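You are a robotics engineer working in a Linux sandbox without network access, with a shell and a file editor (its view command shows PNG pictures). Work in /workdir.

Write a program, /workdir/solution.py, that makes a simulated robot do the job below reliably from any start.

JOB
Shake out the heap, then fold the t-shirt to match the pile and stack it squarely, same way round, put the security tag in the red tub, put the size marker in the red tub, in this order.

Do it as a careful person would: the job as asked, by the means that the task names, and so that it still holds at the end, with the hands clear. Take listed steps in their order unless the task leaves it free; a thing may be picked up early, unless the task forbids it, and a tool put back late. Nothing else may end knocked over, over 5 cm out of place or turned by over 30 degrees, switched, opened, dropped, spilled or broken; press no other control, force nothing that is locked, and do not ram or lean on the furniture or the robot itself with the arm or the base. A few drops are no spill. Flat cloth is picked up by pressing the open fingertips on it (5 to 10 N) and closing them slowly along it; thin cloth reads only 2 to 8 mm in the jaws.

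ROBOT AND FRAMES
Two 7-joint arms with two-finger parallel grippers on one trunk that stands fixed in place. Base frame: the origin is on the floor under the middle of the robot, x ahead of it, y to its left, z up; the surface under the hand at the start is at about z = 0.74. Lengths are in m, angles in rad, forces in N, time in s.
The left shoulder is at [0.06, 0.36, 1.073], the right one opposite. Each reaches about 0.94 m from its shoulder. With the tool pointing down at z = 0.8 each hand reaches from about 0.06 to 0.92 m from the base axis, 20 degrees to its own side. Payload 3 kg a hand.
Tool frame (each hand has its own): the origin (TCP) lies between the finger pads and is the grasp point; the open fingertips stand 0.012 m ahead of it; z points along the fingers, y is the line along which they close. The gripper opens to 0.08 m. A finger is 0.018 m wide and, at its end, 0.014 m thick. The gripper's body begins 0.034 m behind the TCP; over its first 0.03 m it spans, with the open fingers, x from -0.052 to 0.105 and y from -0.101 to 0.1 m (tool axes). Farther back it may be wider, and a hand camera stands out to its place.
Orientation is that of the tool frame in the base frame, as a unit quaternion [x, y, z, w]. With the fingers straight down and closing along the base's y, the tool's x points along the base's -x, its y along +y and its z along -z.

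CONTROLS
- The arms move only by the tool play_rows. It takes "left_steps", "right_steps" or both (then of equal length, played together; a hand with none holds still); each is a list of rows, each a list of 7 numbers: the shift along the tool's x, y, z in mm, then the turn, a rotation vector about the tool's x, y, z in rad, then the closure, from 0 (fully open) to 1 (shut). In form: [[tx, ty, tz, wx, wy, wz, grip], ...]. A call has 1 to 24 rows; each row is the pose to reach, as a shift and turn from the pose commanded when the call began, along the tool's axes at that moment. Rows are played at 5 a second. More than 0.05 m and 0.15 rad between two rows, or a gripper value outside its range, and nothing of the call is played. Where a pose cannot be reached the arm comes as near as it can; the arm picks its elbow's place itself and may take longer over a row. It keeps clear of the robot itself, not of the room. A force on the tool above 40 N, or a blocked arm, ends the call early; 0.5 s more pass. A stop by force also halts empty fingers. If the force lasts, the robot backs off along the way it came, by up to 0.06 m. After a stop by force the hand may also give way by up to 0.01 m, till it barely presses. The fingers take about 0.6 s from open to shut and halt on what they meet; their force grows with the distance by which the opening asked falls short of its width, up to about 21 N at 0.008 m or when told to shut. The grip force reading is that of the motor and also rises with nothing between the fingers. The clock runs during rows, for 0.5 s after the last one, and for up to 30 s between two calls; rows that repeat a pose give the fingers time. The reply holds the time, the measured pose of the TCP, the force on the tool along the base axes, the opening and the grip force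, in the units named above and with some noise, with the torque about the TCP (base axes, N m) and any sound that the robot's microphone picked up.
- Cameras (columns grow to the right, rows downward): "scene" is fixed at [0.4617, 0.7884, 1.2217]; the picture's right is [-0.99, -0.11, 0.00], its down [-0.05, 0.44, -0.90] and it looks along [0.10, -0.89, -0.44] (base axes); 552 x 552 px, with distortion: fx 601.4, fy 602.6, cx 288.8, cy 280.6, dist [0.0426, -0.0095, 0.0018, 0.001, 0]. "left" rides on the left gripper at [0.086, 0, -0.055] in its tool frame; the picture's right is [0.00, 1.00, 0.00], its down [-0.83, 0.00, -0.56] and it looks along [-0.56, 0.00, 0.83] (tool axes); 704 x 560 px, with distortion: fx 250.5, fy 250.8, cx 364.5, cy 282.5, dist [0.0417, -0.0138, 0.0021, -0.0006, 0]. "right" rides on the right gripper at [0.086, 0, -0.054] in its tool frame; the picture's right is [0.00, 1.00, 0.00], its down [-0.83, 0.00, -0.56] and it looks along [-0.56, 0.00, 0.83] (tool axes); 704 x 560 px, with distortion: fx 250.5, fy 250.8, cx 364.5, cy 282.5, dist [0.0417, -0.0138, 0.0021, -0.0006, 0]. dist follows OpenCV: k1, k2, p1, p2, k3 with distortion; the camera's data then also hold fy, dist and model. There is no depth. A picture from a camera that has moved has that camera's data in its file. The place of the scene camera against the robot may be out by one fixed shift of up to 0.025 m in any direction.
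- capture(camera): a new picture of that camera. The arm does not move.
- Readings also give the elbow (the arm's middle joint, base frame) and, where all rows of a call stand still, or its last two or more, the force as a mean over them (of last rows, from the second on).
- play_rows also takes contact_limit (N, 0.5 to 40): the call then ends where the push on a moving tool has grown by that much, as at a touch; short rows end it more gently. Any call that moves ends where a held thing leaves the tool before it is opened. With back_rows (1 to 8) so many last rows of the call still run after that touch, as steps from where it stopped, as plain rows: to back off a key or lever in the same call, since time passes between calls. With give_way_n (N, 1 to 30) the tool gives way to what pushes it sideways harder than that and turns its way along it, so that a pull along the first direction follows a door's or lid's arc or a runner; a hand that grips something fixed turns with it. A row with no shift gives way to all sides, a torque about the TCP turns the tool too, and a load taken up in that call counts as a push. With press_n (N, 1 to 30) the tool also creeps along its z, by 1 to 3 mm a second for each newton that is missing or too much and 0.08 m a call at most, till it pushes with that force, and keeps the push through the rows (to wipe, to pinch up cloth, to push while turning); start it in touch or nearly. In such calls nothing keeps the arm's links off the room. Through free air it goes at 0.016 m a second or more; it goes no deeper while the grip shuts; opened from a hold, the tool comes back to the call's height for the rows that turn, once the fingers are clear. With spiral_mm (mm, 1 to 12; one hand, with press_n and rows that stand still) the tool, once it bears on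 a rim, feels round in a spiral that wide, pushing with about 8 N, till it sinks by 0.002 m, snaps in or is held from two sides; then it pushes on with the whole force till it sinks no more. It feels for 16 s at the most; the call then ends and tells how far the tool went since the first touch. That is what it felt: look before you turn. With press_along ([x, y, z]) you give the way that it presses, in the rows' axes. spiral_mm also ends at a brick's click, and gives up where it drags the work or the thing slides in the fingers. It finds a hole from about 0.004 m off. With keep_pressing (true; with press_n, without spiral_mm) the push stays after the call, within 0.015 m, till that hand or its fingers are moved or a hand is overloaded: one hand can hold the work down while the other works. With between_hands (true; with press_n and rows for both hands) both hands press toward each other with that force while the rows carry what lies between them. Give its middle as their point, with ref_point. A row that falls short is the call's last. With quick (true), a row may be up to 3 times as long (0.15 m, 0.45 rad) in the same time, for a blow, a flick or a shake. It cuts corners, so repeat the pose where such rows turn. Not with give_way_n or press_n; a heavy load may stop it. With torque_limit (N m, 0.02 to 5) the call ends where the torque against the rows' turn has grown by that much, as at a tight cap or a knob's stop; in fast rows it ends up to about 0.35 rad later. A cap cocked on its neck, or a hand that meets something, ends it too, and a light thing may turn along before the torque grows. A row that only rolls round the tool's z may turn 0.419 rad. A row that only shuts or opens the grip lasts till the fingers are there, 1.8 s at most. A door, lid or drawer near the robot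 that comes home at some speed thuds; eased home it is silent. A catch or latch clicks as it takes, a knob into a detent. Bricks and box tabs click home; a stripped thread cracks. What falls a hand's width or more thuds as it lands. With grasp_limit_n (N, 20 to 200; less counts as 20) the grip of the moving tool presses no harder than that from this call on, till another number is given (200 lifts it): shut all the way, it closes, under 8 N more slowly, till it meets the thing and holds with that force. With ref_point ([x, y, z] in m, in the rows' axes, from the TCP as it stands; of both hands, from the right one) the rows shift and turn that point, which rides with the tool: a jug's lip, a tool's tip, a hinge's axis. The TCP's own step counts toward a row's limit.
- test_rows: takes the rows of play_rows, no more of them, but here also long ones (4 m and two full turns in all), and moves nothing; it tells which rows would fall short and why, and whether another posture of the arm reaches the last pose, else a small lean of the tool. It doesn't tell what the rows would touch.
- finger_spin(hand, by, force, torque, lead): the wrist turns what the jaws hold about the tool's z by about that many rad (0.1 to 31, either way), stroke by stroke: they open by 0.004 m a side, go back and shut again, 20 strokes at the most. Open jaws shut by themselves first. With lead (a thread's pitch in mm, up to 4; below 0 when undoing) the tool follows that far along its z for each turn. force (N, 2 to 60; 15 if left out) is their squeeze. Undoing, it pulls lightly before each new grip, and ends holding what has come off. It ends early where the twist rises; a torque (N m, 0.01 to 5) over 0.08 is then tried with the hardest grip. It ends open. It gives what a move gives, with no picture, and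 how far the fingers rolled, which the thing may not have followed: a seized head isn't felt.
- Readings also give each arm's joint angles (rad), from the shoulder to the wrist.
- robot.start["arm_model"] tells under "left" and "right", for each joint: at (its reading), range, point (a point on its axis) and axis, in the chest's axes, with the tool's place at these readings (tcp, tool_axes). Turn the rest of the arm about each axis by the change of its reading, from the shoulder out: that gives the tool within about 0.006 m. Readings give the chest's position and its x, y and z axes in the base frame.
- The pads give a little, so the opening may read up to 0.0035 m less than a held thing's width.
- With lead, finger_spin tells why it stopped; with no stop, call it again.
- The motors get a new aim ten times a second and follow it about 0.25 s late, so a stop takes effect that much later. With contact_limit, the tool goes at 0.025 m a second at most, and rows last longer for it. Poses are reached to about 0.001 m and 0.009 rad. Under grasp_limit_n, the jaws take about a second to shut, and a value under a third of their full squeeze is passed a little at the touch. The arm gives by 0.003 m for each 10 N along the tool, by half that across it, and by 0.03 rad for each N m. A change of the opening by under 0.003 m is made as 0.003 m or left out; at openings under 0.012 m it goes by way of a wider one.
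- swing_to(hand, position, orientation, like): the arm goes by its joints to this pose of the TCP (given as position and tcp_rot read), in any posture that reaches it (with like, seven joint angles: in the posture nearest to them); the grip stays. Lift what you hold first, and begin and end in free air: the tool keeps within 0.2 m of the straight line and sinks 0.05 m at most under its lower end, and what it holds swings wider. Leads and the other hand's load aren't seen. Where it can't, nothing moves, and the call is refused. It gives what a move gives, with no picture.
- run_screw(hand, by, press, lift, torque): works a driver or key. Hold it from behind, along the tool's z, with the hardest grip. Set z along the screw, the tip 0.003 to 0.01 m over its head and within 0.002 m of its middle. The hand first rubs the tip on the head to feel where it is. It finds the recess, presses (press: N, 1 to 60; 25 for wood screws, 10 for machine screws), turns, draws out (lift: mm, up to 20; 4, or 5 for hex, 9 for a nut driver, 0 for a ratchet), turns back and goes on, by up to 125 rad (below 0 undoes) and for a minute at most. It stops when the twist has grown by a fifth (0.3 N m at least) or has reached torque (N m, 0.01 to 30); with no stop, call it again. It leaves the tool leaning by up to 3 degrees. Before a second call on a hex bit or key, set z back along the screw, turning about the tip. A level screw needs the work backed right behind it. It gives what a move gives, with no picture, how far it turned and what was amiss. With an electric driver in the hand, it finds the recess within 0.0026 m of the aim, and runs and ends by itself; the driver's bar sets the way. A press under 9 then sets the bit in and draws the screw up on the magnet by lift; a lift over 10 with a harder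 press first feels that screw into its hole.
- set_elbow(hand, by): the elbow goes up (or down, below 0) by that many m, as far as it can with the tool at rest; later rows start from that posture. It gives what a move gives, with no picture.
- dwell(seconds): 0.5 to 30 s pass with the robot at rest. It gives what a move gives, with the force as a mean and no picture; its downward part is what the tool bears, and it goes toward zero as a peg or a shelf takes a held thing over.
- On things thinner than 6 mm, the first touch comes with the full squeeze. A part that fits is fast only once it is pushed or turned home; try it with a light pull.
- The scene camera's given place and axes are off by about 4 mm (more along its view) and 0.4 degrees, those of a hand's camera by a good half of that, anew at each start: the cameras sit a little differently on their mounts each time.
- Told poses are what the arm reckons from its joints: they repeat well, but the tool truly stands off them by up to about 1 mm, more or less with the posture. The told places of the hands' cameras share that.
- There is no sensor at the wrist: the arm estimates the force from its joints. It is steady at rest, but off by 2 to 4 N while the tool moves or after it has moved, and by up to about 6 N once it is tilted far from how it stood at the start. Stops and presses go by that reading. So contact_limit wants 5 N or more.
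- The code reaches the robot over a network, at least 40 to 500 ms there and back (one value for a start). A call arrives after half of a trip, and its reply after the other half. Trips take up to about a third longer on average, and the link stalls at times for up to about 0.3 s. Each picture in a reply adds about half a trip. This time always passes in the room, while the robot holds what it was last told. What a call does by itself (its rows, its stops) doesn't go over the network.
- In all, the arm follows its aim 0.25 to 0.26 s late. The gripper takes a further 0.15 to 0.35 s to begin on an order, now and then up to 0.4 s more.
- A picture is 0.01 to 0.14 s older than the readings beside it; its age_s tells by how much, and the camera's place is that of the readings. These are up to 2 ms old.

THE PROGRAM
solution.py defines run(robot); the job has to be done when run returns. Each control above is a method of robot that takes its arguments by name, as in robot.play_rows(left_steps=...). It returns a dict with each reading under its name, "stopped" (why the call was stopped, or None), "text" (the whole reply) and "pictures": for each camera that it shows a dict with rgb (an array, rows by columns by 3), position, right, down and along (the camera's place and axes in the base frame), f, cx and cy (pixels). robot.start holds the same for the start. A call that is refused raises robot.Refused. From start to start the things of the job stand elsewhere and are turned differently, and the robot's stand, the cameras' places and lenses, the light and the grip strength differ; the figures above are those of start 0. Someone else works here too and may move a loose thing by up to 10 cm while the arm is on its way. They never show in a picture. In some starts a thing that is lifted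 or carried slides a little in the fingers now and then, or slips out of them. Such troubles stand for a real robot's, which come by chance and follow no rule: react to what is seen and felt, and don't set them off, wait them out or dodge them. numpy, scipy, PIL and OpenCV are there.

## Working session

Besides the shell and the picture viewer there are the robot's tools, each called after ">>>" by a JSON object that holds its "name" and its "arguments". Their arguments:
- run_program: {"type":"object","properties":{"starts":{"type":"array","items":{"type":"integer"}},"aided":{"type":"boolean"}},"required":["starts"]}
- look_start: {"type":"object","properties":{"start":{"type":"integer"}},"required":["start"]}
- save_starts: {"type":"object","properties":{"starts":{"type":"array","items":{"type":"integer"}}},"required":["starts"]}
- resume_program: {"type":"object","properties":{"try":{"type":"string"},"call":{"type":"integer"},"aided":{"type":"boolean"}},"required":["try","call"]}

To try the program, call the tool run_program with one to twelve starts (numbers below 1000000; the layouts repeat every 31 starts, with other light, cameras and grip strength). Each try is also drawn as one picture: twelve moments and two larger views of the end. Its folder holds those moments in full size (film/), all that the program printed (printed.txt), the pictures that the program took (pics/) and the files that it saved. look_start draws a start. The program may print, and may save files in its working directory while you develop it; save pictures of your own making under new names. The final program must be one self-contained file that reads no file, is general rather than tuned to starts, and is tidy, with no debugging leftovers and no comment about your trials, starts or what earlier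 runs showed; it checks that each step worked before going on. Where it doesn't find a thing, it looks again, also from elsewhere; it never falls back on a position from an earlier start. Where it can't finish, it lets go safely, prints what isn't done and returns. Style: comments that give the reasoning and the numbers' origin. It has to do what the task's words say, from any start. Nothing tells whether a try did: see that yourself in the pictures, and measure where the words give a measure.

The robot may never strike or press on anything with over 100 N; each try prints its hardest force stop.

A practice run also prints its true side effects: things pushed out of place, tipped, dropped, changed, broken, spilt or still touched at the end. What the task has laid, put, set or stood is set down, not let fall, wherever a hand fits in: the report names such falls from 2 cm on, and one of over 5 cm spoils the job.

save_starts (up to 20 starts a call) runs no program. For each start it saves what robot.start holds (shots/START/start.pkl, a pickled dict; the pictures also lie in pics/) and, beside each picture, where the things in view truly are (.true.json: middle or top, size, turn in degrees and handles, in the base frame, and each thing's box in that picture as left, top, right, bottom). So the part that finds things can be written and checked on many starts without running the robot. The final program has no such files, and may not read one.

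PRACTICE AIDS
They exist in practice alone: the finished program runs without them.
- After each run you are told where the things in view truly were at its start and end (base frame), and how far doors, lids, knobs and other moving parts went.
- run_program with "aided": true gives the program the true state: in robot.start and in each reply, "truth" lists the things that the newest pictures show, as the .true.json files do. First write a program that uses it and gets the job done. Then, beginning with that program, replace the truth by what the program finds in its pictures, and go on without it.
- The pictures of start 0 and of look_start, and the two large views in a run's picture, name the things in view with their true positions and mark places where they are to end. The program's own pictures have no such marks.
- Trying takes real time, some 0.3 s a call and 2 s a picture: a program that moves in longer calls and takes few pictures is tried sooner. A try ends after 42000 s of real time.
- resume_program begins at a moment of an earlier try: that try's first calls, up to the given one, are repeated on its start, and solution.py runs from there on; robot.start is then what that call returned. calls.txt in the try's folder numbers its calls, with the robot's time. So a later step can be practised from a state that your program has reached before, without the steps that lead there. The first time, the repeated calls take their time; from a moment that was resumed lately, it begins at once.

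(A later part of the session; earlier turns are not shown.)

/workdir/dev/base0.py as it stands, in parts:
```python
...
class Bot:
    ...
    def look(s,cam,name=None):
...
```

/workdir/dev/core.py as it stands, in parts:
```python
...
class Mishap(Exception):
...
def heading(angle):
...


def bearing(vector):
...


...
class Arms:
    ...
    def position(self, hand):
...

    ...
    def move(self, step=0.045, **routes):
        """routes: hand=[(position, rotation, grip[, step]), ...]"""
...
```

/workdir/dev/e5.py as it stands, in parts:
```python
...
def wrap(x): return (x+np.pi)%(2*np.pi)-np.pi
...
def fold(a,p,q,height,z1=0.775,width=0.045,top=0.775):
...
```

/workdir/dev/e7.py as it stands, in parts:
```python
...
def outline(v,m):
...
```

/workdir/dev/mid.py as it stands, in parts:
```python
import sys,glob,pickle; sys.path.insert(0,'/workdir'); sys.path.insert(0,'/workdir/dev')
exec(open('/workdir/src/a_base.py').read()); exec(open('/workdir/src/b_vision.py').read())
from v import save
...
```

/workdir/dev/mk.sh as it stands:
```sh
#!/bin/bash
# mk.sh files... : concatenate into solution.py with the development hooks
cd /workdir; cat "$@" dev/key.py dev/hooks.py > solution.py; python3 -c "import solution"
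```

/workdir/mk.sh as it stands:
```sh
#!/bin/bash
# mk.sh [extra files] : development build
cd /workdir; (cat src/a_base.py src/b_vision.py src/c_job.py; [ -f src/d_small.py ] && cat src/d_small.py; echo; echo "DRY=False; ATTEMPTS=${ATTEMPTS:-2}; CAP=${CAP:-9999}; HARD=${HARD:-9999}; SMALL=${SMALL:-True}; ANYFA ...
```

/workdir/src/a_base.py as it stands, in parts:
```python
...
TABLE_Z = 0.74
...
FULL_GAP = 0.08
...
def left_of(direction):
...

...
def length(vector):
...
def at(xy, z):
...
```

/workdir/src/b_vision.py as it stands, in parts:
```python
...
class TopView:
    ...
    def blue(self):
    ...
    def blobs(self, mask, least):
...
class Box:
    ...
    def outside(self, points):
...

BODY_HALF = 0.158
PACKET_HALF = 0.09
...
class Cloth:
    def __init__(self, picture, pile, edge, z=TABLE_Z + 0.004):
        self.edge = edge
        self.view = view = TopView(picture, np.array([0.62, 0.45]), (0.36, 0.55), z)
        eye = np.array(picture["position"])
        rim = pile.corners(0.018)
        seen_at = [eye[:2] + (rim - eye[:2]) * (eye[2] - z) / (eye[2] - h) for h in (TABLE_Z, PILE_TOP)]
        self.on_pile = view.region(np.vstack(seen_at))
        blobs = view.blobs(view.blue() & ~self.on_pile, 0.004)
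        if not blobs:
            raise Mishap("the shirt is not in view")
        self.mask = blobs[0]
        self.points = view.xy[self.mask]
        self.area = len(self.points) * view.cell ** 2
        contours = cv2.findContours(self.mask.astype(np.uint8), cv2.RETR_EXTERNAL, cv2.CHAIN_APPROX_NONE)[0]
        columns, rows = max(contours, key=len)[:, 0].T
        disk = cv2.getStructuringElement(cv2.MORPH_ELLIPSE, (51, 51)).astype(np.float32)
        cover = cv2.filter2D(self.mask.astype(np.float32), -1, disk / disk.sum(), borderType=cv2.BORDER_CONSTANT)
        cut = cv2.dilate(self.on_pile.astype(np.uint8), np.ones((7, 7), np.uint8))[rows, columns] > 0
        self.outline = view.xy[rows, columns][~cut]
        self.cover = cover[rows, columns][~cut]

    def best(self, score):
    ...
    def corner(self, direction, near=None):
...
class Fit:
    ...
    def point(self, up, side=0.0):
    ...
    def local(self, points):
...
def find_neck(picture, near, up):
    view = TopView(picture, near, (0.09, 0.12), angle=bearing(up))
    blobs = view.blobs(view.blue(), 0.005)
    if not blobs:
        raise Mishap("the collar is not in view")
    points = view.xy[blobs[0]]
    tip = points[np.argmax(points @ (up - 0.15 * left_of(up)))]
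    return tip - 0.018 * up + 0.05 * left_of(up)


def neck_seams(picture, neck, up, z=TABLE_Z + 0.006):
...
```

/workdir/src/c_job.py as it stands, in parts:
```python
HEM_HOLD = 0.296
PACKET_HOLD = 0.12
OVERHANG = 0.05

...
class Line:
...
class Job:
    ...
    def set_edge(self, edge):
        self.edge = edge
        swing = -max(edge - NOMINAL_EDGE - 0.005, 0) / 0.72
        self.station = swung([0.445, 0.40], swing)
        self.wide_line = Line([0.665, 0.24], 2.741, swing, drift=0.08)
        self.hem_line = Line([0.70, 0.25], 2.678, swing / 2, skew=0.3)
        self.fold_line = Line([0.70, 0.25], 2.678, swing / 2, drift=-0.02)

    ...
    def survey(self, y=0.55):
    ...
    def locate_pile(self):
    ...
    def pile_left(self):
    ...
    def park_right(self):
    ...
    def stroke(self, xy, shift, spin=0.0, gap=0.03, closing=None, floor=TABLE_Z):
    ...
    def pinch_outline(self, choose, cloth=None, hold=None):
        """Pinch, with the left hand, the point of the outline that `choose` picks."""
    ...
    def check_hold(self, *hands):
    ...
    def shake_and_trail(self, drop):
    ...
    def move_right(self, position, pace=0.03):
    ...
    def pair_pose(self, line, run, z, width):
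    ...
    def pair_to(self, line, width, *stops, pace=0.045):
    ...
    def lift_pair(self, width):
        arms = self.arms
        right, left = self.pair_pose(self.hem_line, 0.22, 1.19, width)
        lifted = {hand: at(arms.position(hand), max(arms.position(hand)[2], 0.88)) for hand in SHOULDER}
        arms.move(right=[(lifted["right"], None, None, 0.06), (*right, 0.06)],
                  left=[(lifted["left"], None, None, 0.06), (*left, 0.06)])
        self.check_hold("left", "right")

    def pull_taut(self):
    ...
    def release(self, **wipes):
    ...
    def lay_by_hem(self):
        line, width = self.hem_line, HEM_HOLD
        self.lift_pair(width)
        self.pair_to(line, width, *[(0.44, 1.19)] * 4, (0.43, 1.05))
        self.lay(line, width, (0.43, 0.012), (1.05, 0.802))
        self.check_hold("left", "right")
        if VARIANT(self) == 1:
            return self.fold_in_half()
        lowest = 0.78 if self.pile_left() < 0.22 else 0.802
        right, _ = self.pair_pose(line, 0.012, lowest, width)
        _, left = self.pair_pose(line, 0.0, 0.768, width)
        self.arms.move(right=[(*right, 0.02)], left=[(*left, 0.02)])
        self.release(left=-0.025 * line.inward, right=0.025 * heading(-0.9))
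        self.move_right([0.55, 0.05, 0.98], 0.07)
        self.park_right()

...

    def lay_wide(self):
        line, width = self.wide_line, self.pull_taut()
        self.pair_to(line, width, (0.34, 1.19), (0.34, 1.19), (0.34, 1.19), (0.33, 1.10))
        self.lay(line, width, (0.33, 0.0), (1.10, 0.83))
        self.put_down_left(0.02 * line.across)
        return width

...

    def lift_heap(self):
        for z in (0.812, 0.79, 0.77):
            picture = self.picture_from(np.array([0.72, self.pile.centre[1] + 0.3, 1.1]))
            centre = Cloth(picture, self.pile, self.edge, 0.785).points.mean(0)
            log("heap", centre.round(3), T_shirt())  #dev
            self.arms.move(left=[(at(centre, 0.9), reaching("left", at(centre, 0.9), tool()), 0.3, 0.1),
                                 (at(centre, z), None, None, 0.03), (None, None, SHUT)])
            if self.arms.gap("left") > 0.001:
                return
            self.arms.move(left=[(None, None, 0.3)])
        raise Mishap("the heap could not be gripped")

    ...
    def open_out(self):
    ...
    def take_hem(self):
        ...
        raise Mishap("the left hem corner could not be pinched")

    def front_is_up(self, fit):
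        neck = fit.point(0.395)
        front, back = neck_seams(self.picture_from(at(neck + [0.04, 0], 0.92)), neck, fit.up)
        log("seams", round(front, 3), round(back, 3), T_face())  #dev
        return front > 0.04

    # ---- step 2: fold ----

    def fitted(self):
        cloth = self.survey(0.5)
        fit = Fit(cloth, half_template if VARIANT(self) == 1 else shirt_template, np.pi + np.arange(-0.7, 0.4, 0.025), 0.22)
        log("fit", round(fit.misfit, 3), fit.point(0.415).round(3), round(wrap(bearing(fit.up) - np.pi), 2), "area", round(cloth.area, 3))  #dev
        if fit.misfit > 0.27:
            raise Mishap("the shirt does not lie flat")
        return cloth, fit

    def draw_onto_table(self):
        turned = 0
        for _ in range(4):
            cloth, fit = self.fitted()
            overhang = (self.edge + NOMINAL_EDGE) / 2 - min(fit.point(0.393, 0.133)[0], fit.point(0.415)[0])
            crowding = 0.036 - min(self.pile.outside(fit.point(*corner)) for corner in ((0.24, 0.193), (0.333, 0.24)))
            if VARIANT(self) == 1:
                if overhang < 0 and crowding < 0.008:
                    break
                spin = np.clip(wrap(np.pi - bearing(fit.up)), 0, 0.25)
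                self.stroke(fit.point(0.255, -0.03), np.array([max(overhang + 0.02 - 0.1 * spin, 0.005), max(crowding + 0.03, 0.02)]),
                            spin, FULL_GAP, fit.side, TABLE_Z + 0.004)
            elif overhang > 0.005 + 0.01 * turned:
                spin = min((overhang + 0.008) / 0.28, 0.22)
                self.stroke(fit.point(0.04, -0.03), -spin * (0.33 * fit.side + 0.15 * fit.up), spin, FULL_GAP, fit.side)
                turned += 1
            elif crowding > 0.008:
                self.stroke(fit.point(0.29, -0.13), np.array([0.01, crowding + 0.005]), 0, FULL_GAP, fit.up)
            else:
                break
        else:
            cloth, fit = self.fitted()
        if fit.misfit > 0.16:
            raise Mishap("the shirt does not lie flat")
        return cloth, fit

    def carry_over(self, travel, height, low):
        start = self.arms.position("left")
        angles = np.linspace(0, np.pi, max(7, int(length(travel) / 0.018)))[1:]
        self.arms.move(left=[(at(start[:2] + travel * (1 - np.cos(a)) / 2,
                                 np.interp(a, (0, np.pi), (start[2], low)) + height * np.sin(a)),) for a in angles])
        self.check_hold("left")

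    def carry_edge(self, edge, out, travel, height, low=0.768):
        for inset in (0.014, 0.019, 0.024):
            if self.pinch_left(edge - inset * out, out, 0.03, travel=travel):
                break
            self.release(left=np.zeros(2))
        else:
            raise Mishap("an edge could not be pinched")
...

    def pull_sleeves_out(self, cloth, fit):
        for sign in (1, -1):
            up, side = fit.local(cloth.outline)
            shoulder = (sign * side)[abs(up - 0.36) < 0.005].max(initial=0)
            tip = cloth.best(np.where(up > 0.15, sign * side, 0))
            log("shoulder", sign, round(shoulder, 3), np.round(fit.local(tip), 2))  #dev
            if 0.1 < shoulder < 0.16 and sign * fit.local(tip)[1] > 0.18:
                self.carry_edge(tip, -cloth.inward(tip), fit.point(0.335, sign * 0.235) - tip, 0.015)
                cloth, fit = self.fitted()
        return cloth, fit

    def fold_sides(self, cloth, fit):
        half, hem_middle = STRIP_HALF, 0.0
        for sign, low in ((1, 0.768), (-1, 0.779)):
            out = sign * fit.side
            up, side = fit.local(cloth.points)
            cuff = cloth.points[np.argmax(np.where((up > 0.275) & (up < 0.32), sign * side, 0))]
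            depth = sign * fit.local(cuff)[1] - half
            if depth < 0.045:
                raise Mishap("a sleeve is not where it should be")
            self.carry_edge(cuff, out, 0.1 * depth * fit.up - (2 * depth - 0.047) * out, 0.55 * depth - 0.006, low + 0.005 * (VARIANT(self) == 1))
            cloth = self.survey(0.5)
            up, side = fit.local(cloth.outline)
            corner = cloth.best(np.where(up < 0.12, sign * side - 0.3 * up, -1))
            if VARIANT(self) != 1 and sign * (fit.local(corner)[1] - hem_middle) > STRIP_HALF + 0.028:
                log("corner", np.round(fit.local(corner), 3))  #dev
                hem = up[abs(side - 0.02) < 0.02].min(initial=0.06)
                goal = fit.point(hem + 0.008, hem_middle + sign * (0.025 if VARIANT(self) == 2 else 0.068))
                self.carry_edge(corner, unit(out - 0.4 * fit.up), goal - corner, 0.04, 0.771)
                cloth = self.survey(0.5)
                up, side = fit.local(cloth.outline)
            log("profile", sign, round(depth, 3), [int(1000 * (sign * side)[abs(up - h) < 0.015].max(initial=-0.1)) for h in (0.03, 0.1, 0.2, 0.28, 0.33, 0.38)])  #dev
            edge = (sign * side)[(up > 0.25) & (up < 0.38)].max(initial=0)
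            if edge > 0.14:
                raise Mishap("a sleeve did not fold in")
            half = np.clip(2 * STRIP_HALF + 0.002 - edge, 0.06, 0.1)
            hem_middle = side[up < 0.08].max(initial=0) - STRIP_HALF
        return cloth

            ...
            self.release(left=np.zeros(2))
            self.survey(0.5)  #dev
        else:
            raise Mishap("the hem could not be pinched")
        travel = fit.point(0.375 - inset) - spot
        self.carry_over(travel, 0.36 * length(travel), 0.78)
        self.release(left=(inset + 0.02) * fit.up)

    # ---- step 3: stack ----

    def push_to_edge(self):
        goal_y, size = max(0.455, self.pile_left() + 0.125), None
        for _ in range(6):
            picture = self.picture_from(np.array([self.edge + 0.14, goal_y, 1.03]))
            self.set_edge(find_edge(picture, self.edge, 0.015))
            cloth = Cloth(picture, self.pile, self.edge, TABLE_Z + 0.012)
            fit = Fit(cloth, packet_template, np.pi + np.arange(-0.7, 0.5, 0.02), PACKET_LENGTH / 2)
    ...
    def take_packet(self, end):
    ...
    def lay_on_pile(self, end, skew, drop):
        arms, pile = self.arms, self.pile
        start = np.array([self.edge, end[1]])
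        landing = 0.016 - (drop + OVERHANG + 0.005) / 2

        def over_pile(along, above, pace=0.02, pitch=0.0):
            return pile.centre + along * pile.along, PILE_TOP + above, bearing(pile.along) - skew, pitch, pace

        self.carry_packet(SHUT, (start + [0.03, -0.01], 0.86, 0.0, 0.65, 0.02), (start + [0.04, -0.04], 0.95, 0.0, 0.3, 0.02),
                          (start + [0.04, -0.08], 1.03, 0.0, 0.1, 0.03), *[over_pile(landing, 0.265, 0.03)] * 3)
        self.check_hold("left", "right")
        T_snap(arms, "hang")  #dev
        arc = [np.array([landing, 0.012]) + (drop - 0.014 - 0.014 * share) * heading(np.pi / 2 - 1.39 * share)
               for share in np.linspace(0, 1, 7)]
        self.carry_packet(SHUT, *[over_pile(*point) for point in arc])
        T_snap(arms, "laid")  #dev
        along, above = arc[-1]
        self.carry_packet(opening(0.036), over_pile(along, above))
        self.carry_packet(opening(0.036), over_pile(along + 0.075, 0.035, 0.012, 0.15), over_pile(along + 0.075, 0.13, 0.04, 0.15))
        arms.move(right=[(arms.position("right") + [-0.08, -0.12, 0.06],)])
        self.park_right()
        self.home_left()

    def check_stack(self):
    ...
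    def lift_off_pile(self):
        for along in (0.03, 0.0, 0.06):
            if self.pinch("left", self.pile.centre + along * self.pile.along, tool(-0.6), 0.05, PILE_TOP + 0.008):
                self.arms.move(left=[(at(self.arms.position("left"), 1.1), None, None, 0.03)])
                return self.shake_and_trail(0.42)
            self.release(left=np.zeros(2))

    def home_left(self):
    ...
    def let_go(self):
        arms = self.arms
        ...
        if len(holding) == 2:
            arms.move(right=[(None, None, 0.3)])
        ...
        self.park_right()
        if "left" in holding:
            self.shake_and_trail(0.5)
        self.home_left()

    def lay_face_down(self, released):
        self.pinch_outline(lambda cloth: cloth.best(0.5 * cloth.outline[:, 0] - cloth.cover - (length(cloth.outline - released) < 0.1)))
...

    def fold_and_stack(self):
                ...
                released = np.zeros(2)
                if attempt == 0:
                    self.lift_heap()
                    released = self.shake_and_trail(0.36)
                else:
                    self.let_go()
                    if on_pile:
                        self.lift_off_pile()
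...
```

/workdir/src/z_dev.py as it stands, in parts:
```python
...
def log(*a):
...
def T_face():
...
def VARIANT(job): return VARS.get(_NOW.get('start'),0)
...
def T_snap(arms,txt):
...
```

View /workdir/dev/o.png

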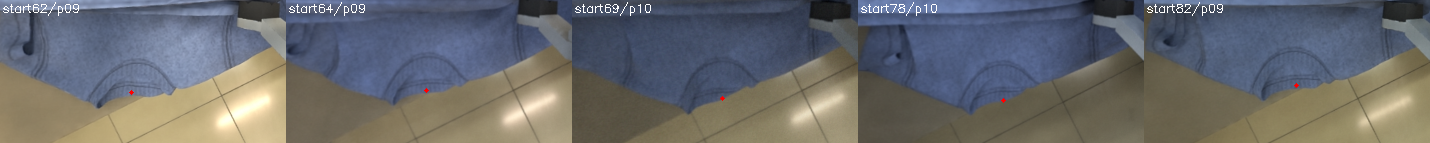

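```bash
cd /workdir && python3 - <<'E'
s=open('src/b_vision.py').read()
def rep(a,b):
    global s
    assert s.count(a)==1,(a,s.count(a))
    s=s.replace(a,b)
def cut(a,b,new):
    global s
    i=s.index(a); j=s.index(b,i) if b else len(s)
    s=s[:i]+new+s[j:]
rep('BODY_HALF = 0.158','BODY_HALF = 0.165')
rep('0.018 * up + 0.05 * left_of(up)','0.016 * up + 0.057 * left_of(up)')
rep("view.blobs(view.blue() & ~self.on_pile, 0.004)","view.blobs(view.blue() & ~self.on_pile & (view.xy[..., 1] > pile.centre[1]), 0.004)")
open('src/b_vision.py','w').write(s)
s=open('src/c_job.py').read()
rep("PACKET_HOLD = 0.12\nOVERHANG = 0.05","PACKET_HOLD = 0.132\nOVERHANG = 0.055")
rep("2.678, swing / 2, drift=-0.02)","2.678, swing / 2, drift=-0.04)")
cut("        if VARIANT(self) == 1:\n            return self.fold_in_half()","    def lay_wide","""
    def put_down_hem(self):
        line = self.hem_line
        right, _ = self.pair_pose(line, 0.012, 0.78 if self.pile_left() < 0.22 else 0.802, HEM_HOLD)
        _, left = self.pair_pose(line, 0.0, 0.768, HEM_HOLD)
        self.arms.move(right=[(*right, 0.02)], left=[(*left, 0.02)])
        self.release(left=-0.025 * line.inward, right=0.025 * heading(-0.9))
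        self.move_right([0.55, 0.05, 0.98], 0.07)
        self.park_right()

""")
cut("    def front_is_up","    def carry_over",'''    # ---- step 2: fold ----

    def fold_in_half(self):
        line = self.fold_line
        arc = [(0.012 + 0.32 * (1 - np.cos(a)) / 2, np.interp(a, (0, np.pi), (0.802, 0.778)) + 0.12 * np.sin(a))
               for a in np.linspace(0, np.pi, 17)]
        self.pair_to(line, HEM_HOLD, *arc[1:11])
        picture = self.arms.look("right")
        neck = find_neck(picture, line.point(0.385, HEM_HOLD / 2), line.inward)
        front, back = neck_seams(picture, neck - 0.02 * line.inward, line.inward)
        log("seams", round(front, 3), round(back, 3), T_face(), "seen", neck.round(3), "nominal", line.point(0.385, HEM_HOLD / 2).round(3))  #dev
        if front > 0.04 and not ANYFACE:
            self.pair_to(line, HEM_HOLD, *arc[9::-1])
            self.put_down_hem()
            return False
        direction = bearing(line.inward) + 0.04
        far = neck - (arc[-1][0] + 0.048) * heading(direction) + HEM_HOLD / 2 * left_of(heading(direction))
        self.pair_to(Line(far, direction, 0.0), HEM_HOLD, *arc[11:])
        self.check_hold("left", "right")
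        self.release(left=0.035 * line.inward, right=0.035 * line.inward)
        self.move_right([0.5, 0.15, 0.98], 0.07)
        self.park_right()
        return True

    def draw_onto_table(self):
        for _ in range(5):
            cloth = self.survey(0.5)
            fit = Fit(cloth, half_template, np.pi + np.arange(-0.7, 0.4, 0.02), 0.08)
            skew, size = wrap(bearing(fit.up) - np.pi), fit.local(cloth.points)[0].max()
            log("fit", round(fit.misfit, 3), fit.point(0.21).round(3), round(skew, 2), "size", round(size, 3), "area", round(cloth.area, 3))  #dev
            if fit.misfit > 0.08 or not 0.2 < size < 0.26:
                raise Mishap("the shirt is not folded in half")
            overhang = self.edge - min(fit.point(0.2, BODY_HALF)[0], fit.point(size, 0.05)[0])
            crowding = 0.036 - min(self.pile.outside(fit.point(*corner)) for corner in ((0.035, 0.2), (0.13, 0.245)))
            if overhang < 0.003 and crowding < 0.008:
                return cloth, fit
            spin = np.clip(-skew, -0.35, 0.35)
            shift = np.array([max(overhang + 0.02 - 0.1 * spin, 0.005), max(crowding + 0.01 + 0.08 * spin, 0.01)])
            self.stroke(fit.point(0.05, -0.02), shift, spin, FULL_GAP, fit.side, TABLE_Z + 0.004)
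        raise Mishap("the shirt could not be drawn onto the table")

''')
cut("    def pull_sleeves_out","    # ---- step 3",'''    def fold_sides(self, cloth, fit):
        half = PACKET_HALF - 0.003
        for sign, low in ((1, 0.773), (-1, 0.784)):
            out = sign * fit.side
            up, side = fit.local(cloth.points)
            cuff = cloth.points[np.argmax(np.where((up > 0.075) & (up < 0.12), sign * side, 0))]
            depth = sign * fit.local(cuff)[1] - half
            slack = np.interp(depth, (0.11, 0.135), (0.015, 0))
            self.carry_edge(cuff, out, -(2 * depth - 0.047 + slack) * out, 0.55 * depth - 0.006, low)
            cloth = self.survey(0.5)
            up, side = fit.local(cloth.outline)
            log("profile", sign, round(depth, 3), round(half, 3), [int(1000 * (sign * side)[abs(up - h) < 0.015].max(initial=-0.1)) for h in (0.02, 0.07, 0.12, 0.17)])  #dev
            edge = (sign * side)[(up > 0.05) & (up < 0.17)].max(initial=0)
            if edge > 0.125:
                raise Mishap("a sleeve did not fold in")
            half = np.clip(2 * PACKET_HALF - 0.008 - edge, 0.06, 0.1)

''')
rep("""        self.check_hold("left", "right")
        T_snap(arms, "hang")""","""        T_snap(arms, "hang")""")
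cut("    def lay_face_down",None,'''    def fold(self, released):
        self.pinch_outline(lambda cloth: cloth.best(0.5 * cloth.outline[:, 0] - cloth.cover
                                                    - (length(cloth.outline - released) < 0.1)))
        for _ in range(3):
            self.open_out()
            self.take_hem()
            self.lay_by_hem()
            if self.fold_in_half():
                return self.fold_sides(*self.draw_onto_table())
            self.pinch_outline(lambda cloth: cloth.corner(0.3 * self.hem_line.inward + self.hem_line.across))
        raise Mishap("the shirt does not come to lie on its front")

    def stack(self):
        self.locate_pile()
        end, skew, drop = self.push_to_edge()
        self.take_packet(end)
        self.lay_on_pile(end, skew, drop)
        self.check_stack()

    def lies_beside_pile(self):
        try:
            return self.survey(0.45).area > 0.02
        except Mishap:
            return False

    def fold_and_stack(self):
        for attempt in range(ATTEMPTS):
            try:
                released = self.let_go() if attempt else None
                if released is None:
                    if attempt == 0 or self.lies_beside_pile():
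                        self.lift_heap()
                    else:
                        self.lift_off_pile()
                    released = self.shake_and_trail(0.42 if attempt else 0.36)
                self.fold(released)
                self.stack()
                return True
            except Mishap as mishap:
                log("MISHAP", mishap)  #dev
        return False
''')
rep("""                self.arms.move(left=[(at(self.arms.position("left"), 1.1), None, None, 0.03)])
                return self.shake_and_trail(0.42)
            self.release(left=np.zeros(2))
""","""                return self.arms.move(left=[(at(self.arms.position("left"), 1.1), None, None, 0.03)])
            self.release(left=np.zeros(2))
        raise Mishap("the shirt is neither on the pile nor beside it")
""")
rep("""        if "left" in holding:
            self.shake_and_trail(0.5)
        self.home_left()""","""        released = self.shake_and_trail(0.5) if "left" in holding else None
        self.home_left()
        return released""")
rep("""    def lift_heap(self):
        for z in (0.812, 0.79, 0.77):""","""    def lift_heap(self):
        for z in (0.812, 0.79, 0.77, None):""")
open('src/c_job.py','w').write(s)
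E
grep -n "def lift_heap" -A14 src/c_job.py
```

```text
270:    def lift_heap(self):
271-        for z in (0.812, 0.79, 0.77, None):
272-            picture = self.picture_from(np.array([0.72, self.pile.centre[1] + 0.3, 1.1]))
273-            centre = Cloth(picture, self.pile, self.edge, 0.785).points.mean(0)
274-            log("heap", centre.round(3), T_shirt())  #dev
275-            self.arms.move(left=[(at(centre, 0.9), reaching("left", at(centre, 0.9), tool()), 0.3, 0.1),
276-                                 (at(centre, z), None, None, 0.03), (None, None, SHUT)])
277-            if self.arms.gap("left") > 0.001:
278-                return
279-            self.arms.move(left=[(None, None, 0.3)])
280-        raise Mishap("the heap could not be gripped")
281-
282-    def pinch_diagonal(self):
283-        self.shake(np.array([0.62, 0.7]), 0.5)
284-        self.ready_right(1.0)
```

```bash
cd /workdir && python3 - <<'E'
s=open('src/c_job.py').read()
def rep(a,b):
    global s
    assert s.count(a)==1,(a,s.count(a))
    s=s.replace(a,b)
rep("(0.812, 0.79, 0.77, None)","(0.812, 0.79, 0.77)")
rep("""                released = self.let_go() if attempt else None
                if released is None:
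                    if attempt == 0 or self.lies_beside_pile():
                        self.lift_heap()
                    else:
                        self.lift_off_pile()
                    released = self.shake_and_trail(0.42 if attempt else 0.36)
                self.fold(released)
""","""                if attempt == 0:
                    self.lift_heap()
                else:
                    self.pick_up_again()
                self.fold(self.shake_and_trail(0.48 if attempt else 0.36))
""")
rep("""        released = self.shake_and_trail(0.5) if "left" in holding else None
        self.home_left()
        return released""","""        return "left" in holding""")
rep("""    def lies_beside_pile(self):
        try:
            return self.survey(0.45).area > 0.02
        except Mishap:
            return False
""","""    def pick_up_again(self):
        if self.let_go():
            return
        self.home_left()
        try:
            cloth = self.survey(0.45)
        except Mishap:
            cloth = None
        if cloth and cloth.area > 0.02:
            self.pinch_outline(lambda cloth: cloth.best(0.5 * cloth.outline[:, 0] - cloth.cover), cloth)
        else:
            self.lift_off_pile()
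""")
open('src/c_job.py','w').write(s)
E
ATTEMPTS=1 ANYFACE=False CAP=230 HARD=420 SMALL=True ./mk.sh && python3 -m pyflakes solution.py 2>&1 | head
```

```text
python3.13: No module named pyflakes
```

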